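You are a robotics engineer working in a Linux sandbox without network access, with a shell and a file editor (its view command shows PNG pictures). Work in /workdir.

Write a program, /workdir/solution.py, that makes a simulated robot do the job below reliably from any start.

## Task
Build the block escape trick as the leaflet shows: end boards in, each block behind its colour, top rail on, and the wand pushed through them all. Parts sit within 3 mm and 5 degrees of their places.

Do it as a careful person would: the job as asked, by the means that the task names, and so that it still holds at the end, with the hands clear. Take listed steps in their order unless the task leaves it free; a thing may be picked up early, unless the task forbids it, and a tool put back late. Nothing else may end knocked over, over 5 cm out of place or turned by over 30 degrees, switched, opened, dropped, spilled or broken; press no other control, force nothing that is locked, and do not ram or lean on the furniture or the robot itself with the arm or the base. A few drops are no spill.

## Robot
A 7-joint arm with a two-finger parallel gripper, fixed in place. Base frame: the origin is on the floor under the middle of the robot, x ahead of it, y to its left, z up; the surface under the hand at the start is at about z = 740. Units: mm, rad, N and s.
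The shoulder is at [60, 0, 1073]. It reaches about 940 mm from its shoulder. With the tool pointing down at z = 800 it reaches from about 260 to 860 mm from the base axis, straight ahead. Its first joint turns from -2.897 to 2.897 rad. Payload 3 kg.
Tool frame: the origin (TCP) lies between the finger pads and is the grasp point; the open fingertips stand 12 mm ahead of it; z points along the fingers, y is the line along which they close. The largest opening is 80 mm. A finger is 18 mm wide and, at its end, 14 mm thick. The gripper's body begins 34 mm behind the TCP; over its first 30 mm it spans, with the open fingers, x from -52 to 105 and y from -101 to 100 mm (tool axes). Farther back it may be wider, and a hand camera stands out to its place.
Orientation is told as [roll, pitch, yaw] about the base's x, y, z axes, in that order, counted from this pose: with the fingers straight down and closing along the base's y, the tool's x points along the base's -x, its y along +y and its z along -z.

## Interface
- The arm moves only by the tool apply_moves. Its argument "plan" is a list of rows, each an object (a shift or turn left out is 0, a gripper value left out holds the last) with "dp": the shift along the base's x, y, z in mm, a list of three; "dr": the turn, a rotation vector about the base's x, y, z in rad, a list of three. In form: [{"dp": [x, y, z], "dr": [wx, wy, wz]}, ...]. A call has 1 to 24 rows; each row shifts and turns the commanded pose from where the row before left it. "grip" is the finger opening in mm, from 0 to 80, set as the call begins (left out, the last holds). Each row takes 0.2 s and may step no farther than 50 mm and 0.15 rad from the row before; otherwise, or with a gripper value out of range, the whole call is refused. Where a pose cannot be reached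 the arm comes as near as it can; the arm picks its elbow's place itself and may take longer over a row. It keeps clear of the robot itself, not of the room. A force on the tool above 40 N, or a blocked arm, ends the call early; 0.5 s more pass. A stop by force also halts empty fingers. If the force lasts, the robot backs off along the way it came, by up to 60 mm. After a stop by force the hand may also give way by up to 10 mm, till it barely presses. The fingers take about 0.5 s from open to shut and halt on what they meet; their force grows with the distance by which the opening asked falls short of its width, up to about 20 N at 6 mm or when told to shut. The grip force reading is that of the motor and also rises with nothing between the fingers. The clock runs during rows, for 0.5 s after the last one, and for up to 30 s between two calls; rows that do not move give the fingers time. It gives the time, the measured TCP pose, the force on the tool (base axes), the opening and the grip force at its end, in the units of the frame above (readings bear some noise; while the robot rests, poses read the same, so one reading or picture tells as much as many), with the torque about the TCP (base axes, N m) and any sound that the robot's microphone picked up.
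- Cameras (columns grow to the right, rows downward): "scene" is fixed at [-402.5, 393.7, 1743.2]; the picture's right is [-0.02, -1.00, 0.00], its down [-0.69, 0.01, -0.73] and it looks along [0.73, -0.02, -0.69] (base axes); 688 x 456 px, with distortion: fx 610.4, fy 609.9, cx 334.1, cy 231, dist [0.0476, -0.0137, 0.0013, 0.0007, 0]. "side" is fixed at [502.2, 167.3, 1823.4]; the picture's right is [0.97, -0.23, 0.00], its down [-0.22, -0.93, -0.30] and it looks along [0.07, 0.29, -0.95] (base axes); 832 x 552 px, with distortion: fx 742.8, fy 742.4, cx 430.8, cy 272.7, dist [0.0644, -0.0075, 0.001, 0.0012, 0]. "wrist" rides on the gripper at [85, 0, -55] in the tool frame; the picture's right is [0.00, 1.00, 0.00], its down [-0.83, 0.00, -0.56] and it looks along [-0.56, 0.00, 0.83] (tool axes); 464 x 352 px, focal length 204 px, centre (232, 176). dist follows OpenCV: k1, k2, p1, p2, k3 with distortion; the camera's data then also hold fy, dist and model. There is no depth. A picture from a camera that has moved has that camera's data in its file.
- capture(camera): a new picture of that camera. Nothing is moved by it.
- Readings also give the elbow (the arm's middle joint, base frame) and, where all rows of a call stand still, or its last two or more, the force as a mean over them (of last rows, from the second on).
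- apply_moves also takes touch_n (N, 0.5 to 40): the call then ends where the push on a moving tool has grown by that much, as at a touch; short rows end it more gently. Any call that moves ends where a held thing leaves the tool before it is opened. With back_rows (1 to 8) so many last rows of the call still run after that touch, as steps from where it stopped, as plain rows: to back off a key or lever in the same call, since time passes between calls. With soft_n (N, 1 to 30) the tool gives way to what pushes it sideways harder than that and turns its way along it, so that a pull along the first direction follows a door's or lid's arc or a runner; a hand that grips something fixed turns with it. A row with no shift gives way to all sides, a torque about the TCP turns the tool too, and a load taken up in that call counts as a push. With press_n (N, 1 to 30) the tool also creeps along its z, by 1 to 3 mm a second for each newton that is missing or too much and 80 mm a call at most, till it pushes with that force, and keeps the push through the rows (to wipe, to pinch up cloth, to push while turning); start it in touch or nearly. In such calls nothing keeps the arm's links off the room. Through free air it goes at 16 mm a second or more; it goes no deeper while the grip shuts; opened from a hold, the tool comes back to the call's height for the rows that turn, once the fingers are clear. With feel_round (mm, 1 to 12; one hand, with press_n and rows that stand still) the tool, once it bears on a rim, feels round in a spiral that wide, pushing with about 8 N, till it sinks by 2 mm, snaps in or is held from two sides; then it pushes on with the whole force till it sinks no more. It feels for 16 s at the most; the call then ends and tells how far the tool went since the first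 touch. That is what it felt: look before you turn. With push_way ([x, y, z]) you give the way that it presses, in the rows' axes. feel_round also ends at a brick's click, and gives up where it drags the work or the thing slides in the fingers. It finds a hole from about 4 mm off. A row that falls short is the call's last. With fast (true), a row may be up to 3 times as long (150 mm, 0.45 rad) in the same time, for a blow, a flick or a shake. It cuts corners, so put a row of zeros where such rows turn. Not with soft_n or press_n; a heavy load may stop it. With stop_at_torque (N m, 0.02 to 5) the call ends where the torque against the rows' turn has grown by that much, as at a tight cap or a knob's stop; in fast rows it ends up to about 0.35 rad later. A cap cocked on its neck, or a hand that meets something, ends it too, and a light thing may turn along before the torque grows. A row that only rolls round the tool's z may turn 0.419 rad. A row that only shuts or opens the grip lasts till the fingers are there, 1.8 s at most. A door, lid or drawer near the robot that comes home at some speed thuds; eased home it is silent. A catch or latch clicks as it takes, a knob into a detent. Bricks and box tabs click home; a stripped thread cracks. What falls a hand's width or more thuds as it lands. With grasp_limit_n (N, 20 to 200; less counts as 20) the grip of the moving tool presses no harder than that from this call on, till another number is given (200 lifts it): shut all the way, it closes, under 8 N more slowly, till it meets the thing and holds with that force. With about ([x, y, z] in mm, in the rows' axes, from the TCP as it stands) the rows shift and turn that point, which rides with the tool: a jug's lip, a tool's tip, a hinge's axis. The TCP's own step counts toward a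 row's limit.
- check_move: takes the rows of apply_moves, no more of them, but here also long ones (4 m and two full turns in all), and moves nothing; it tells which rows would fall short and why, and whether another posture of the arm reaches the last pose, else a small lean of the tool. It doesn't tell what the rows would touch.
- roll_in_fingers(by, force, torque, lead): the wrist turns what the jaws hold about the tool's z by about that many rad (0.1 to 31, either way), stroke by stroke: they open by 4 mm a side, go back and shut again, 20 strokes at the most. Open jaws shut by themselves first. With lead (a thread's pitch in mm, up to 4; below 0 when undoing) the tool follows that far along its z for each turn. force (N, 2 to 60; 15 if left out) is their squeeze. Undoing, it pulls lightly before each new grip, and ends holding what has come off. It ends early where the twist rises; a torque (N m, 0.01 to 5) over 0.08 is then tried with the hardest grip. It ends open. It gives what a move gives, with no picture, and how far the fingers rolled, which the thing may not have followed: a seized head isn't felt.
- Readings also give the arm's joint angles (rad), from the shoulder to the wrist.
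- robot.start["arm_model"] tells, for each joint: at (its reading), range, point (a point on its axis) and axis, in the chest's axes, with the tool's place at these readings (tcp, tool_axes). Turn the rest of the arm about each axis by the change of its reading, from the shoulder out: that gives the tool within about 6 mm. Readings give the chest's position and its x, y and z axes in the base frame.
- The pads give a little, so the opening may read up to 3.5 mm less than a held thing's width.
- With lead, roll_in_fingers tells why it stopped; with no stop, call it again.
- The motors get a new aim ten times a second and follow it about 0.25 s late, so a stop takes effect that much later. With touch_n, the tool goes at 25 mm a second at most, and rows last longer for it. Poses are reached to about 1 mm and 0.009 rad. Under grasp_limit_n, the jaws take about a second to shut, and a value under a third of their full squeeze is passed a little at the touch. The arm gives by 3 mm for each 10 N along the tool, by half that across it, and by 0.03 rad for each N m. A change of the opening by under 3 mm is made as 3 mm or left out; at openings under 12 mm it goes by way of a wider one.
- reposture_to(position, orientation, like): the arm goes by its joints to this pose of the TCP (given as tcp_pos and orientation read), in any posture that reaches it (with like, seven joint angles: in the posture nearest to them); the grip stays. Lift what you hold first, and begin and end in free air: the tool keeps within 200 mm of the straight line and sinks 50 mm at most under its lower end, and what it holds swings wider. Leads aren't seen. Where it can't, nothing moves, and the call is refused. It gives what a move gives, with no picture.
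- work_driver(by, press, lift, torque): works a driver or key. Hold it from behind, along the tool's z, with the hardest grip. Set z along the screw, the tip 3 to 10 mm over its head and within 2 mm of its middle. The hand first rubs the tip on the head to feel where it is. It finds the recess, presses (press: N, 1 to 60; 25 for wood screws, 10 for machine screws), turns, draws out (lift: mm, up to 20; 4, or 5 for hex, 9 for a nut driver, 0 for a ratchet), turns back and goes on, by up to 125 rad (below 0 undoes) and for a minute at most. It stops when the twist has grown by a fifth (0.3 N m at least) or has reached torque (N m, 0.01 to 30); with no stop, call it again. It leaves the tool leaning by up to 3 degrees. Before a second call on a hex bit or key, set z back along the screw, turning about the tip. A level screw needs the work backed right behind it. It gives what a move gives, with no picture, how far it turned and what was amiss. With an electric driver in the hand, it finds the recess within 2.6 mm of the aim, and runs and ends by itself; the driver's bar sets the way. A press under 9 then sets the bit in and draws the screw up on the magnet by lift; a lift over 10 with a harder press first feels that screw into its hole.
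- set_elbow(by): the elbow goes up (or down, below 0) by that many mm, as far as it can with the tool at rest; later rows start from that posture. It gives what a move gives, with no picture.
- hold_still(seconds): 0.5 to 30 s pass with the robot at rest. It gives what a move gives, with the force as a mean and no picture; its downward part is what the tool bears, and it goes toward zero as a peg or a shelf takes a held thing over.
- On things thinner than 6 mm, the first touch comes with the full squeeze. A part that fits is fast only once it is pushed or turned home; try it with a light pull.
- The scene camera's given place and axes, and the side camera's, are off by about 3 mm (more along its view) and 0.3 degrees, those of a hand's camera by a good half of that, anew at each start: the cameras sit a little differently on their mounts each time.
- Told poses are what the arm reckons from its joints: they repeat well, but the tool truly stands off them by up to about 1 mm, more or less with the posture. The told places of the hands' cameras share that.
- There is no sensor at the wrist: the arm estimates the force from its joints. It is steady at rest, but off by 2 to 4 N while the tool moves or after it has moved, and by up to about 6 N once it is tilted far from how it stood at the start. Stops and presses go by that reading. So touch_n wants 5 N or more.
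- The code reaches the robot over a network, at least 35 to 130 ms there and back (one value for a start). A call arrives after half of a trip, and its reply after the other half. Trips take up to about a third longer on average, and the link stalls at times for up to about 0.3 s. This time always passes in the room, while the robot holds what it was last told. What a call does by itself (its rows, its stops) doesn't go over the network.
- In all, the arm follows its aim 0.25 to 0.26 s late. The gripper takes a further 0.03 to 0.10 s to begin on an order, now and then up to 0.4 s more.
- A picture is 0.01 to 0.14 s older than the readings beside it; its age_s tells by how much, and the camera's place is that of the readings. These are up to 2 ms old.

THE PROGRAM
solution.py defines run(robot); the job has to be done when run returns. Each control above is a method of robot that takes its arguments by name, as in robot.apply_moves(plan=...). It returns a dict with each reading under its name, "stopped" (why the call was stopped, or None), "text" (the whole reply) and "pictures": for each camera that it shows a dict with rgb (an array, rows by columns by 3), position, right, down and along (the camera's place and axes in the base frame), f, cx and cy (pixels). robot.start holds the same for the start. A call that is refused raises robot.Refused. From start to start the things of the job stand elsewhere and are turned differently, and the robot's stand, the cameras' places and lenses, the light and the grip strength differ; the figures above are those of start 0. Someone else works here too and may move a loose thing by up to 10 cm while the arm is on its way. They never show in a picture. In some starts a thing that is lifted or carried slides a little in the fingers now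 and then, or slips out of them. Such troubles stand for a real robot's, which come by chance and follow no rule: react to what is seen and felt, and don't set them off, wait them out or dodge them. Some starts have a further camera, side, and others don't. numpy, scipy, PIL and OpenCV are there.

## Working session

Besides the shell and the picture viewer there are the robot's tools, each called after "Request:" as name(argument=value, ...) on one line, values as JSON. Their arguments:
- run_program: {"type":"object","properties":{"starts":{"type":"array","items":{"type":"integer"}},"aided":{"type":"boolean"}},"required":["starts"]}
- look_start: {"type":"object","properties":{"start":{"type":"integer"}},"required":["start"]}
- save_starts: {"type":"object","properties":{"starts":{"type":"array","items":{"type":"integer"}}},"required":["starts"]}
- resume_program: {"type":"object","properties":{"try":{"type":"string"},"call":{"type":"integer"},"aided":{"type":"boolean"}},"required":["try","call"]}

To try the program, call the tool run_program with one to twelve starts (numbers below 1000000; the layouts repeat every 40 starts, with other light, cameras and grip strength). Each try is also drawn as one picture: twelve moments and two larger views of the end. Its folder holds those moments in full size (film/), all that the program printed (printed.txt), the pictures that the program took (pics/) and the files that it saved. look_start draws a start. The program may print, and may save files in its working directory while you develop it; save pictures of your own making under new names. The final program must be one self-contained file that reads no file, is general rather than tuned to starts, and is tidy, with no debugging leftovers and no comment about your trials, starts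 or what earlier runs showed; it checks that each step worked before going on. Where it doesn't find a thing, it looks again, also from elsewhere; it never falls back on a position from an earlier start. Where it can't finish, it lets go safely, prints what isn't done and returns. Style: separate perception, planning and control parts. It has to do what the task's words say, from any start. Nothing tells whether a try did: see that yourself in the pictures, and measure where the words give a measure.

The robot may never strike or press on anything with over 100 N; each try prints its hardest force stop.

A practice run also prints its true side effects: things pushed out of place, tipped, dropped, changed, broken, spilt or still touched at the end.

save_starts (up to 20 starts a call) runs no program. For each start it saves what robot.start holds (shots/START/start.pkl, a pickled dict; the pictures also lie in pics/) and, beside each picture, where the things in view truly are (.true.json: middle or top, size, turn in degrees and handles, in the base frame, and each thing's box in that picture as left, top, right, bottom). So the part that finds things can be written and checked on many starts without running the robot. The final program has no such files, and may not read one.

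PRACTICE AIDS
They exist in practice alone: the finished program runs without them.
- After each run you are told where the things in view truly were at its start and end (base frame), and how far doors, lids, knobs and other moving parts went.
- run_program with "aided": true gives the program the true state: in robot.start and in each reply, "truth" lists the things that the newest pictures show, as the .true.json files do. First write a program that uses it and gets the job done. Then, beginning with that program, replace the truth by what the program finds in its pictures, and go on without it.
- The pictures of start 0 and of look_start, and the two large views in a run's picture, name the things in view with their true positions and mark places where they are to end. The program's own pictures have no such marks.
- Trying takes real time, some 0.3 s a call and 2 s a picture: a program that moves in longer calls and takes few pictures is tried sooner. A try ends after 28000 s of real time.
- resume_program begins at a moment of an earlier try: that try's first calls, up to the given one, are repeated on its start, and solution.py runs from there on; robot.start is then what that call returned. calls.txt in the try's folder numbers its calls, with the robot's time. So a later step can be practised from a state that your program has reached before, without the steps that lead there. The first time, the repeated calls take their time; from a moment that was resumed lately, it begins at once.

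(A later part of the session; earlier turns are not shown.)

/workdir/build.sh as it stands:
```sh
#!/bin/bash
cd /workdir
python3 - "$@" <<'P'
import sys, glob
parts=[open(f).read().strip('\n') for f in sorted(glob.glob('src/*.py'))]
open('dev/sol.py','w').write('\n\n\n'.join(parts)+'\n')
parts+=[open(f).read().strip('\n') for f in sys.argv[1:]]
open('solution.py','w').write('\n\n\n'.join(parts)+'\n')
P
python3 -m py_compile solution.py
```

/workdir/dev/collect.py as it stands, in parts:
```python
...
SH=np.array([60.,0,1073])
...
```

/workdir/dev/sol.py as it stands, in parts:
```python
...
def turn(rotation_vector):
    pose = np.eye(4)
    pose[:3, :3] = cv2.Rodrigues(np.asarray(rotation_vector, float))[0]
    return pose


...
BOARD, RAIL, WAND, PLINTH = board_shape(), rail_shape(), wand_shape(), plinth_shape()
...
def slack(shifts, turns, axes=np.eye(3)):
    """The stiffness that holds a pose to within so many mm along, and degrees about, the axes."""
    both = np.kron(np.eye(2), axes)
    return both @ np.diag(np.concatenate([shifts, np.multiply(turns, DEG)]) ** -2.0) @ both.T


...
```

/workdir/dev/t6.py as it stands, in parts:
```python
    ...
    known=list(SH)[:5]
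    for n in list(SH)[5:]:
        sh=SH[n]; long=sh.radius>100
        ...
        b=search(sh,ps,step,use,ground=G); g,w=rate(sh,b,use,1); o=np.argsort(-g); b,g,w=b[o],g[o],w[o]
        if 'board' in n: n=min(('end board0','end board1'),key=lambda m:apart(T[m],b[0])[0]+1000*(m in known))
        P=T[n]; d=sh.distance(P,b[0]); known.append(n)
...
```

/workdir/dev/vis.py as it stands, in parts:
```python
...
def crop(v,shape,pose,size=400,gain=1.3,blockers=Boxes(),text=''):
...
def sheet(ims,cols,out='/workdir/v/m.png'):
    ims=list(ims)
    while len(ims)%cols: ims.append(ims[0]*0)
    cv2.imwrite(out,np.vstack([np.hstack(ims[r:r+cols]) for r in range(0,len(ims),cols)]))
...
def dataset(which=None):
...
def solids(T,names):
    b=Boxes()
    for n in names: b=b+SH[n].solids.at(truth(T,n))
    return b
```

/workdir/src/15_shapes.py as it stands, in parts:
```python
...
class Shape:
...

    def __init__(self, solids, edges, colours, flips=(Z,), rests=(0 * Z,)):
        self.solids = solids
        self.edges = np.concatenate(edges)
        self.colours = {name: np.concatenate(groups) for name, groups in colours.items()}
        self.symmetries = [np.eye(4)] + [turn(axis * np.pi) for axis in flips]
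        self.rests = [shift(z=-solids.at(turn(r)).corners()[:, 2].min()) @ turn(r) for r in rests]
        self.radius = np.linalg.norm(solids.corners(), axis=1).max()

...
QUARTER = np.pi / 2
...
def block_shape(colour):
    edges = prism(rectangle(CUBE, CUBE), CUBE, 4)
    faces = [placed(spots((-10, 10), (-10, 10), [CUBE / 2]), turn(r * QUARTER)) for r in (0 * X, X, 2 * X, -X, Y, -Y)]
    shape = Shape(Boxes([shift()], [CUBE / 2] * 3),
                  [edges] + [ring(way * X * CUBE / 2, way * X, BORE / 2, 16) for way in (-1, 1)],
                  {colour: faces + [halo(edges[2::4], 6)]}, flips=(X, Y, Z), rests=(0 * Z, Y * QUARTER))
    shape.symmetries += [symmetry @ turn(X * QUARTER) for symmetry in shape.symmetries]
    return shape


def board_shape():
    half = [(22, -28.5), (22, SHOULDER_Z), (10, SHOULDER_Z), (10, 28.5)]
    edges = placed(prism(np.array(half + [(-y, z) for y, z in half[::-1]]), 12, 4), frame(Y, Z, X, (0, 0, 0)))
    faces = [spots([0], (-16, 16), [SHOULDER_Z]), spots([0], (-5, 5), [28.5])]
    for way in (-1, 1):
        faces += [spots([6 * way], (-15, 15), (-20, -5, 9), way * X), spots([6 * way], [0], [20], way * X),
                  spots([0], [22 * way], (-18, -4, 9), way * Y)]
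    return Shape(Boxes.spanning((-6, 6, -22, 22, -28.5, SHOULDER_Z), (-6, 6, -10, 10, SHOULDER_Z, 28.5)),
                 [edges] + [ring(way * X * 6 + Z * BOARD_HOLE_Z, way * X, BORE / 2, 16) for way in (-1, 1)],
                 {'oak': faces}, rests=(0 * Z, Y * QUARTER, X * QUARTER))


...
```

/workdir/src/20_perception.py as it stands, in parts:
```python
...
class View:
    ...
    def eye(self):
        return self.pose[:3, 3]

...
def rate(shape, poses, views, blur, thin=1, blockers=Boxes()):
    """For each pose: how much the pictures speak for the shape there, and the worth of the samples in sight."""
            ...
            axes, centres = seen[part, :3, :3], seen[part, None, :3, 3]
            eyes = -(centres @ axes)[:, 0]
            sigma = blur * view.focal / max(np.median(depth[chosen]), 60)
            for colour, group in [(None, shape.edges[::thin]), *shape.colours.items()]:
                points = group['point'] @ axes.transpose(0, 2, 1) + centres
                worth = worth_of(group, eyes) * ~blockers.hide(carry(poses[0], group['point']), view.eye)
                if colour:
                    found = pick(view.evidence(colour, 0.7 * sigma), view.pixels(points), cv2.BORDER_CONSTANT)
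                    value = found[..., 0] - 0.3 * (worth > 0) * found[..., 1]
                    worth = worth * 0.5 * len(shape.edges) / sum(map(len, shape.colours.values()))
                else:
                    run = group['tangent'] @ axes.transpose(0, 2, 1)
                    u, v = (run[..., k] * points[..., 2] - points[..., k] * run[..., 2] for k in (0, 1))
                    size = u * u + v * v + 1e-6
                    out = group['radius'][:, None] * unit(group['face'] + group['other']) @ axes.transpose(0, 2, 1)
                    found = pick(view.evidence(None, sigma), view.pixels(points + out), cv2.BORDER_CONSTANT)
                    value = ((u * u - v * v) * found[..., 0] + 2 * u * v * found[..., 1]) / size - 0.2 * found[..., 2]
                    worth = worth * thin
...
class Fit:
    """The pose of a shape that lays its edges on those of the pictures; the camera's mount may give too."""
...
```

```bash
cd /workdir && python3 - <<'P'
s=open('/workdir/src/20_perception.py').read()
s=s.replace("value = found[..., 0] - 0.3 * (worth > 0) * found[..., 1]","value = found[..., 0] - (0.7 if colour == 'oak' else 0.35) * (worth > 0) * found[..., 1]")
s=s.replace("worth = worth * 0.5 * len(shape.edges) / sum(map(len, shape.colours.values()))","worth = worth * shape.colour_worth")
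open('/workdir/src/20_perception.py','w').write(s)
s=open('/workdir/src/15_shapes.py').read()
s=s.replace("flips=(Z,), rests=(0 * Z,)):","flips=(Z,), rests=(0 * Z,), telling=0.5):")
s=s.replace("        self.symmetries = [np.eye(4)]","        self.colour_worth = telling * len(self.edges) / sum(map(len, self.colours.values()))\n        self.symmetries = [np.eye(4)]")
s=s.replace("rests=(0 * Z, Y * QUARTER))\n    shape.sym","rests=(0 * Z, Y * QUARTER), telling=2.5)\n    shape.sym")
s=s.replace("{'oak': faces}, rests=(0 * Z, Y * QUARTER, X * QUARTER))","{'oak': faces}, rests=(0 * Z, Y * QUARTER, X * QUARTER), telling=0.3)")
open('/workdir/src/15_shapes.py','w').write(s)
s=open('dev/t6.py').read()
s=s.replace("        if 'board' in n: n=min","""        if 'block' in n:
            bl=solids(T,[m for m in list(SH)[5:] if m!=n]); P=Fit(sh,b[0],use,blockers=bl).pose
            b=np.array([P@turn(r*QUARTER) for r in (0*X,Y,Z)]); g,w=rate(sh,b,use,0.5,blockers=bl); o=np.argsort(-g); b,g,w=b[o],g[o],w[o]; print('(%.0f)'%(g[0]-g[1]),end='')
        if 'board' in n: n=min""").replace("for n in list(SH)[5:]:","for n in list(SH)[5:7]+list(SH)[9:]:")
open('dev/t6.py','w').write(s)
P
./build.sh dev/collect.py; cd dev; python3 t6.py
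```

```text
40 |end 1,0 0.26/0.11 |end 1,1 0.19/0.11 (7)|yel 1,0 0.52/0.14 (5)|red 1,89 0.54/0.11 <<(9)|gre 0,0 0.46/0.14 (0)|blu 1,90 0.69/0.19 <<(10)|ora 1,1 0.41/0.14 (1)|pur 1,1 0.53/0.07  9s
41 |end 3,1 0.34/0.16 |end 2,2 0.25/0.16 (6)|yel 2,0 0.48/0.15 (2)|red 1,89 0.43/0.14 <<(3)|gre 2,0 0.37/0.17 (3)|blu 1,1 0.48/0.15 (1)|ora 2,0 0.32/0.08 (5)|pur 1,0 0.41/0.06  8s
42 |end 1,0 0.34/0.45 |end 2,1 0.29/0.45 (16)|yel 1,0 0.47/0.15 (2)|red 1,1 0.46/0.15 (8)|gre 1,90 0.40/0.12 <<(6)|blu 0,1 0.40/0.13 (6)|ora 4,1 0.37/0.06 (3)|pur 1,0 0.43/0.00  6s
43 |end 1,1 0.30/0.13 |end 2,0 0.23/0.13 (10)|yel 1,1 0.48/0.19 (0)|red 1,1 0.47/0.17 (0)|gre 0,89 0.39/0.19 <<(6)|blu 1,0 0.52/0.16 (15)|ora 0,0 0.41/0.04 (0)|pur 1,0 0.43/0.06  7s
44 |end 2,1 0.22/0.19 |end 1,1 0.21/0.19 (7)|yel 1,0 0.49/0.10 (0)|red 1,88 0.41/0.15 <<(0)|gre 1,90 0.32/0.10 <<(2)|blu 1,0 0.47/0.15 (10)|ora 1,1 0.34/0.10 (2)|pur 2,0 0.42/0.11  8s
46 |end 2,3 0.26/0.11 |end 2,2 0.21/0.11 (9)|yel 1,1 0.52/0.20 (15)|red 1,1 0.61/0.22 (11)|gre 1,0 0.42/0.22 (12)|blu 1,90 0.65/0.20 <<(6)|ora 1,1 0.33/0.14 (10)|pur 2,0 0.53/0.03  9s
47 |end 1,1 0.33/0.10 |end 2,0 0.27/0.10 (2)|yel 1,90 0.45/0.16 <<(2)|red 0,0 0.44/0.16 (15)|gre 1,0 0.48/0.09 (7)|blu 0,89 0.43/0.12 <<(3)|ora 1,0 0.47/0.09 (2)|pur 1,89 0.24/0.03 << 7s
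48 |end 2,0 0.33/0.05 |end 3,1 0.31/0.05 (8)|yel 2,0 0.47/0.21 (0)|red 2,90 0.44/0.14 <<(3)|gre 1,0 0.39/0.22 (10)|blu 2,90 0.55/0.16 <<(10)|ora 1,1 0.38/0.22 (1)|pur 1,90 0.42/0.08 << 7s
49 |end 2,1 0.31/0.14 |end 2,0 0.27/0.14 (11)|yel 1,0 0.56/0.23 (17)|red 1,0 0.58/0.23 (11)|gre 1,0 0.33/0.23 (24)|blu 1,90 0.59/0.21 <<(9)|ora 1,0 0.38/0.14 (14)|pur 1,1 0.55/0.08  8s
51 |end 178,80 0.23/0.23 <<|end 200,80 0.23/0.23 <<(11)|yel 1,0 0.46/0.20 (7)|red 1,0 0.48/0.20 (16)|gre 1,0 0.42/0.20 (16)|blu 1,0 0.49/0.08 (12)|ora 1,0 0.41/0.05 (11)|pur 1,1 0.46/0.03  8s
54 |end 2,0 0.29/0.07 |end 1,1 0.27/0.07 (6)|yel 1,0 0.47/0.23 (2)|red 1,89 0.48/0.14 <<(2)|gre 0,0 0.37/0.23 (12)|blu 1,0 0.57/0.25 (11)|ora 1,0 0.38/0.13 (2)|pur 1,90 0.44/0.15 << 6s
62 |end 3,3 0.23/0.09 |end 3,1 0.19/0.09 (8)|yel 2,0 0.44/0.19 (17)|red 2,0 0.60/0.14 (10)|gre 2,0 0.47/0.27 (0)|blu 1,90 0.66/0.11 <<(11)|ora 2,1 0.44/0.08 (11)|pur 2,1 0.40/nan  8s/workdir/dev/t6.py:25: RuntimeWarning: invalid value encountered in scalar divide
  print('|%s %.0f,%.0f %.2f/%.2f'%(n[:3],d[0],d[1]/DEG,g[0]/w[0],g2[k]/w2[k]),'<<' if d[0]>5 or d[1]>.1 else '',end='')
```

```bash
cd /workdir/dev && cat > t7.py <<'E'
from vis import *
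ims=[]
for s,vs,T in dataset((40,46,48,54)):
    f=Fit(PLINTH,T['weighted plinth'],[v for t,v in vs],slack((2,2,1),(.2,.2,2)),blur=4,mount=slack([2]*3,[.2]*3))
    V=dict(vs)
    for n in ('red block','blue block','green block','purple block'):
        use=[V['green block'],V['end board']]
        P=Fit(SH[n],T[n],use).pose
        ims+=[crop(v,SH[n],P,230,1.6) for v in use]
sheet(ims,8)
E
python3 t7.py
```

```text
(no output)
```

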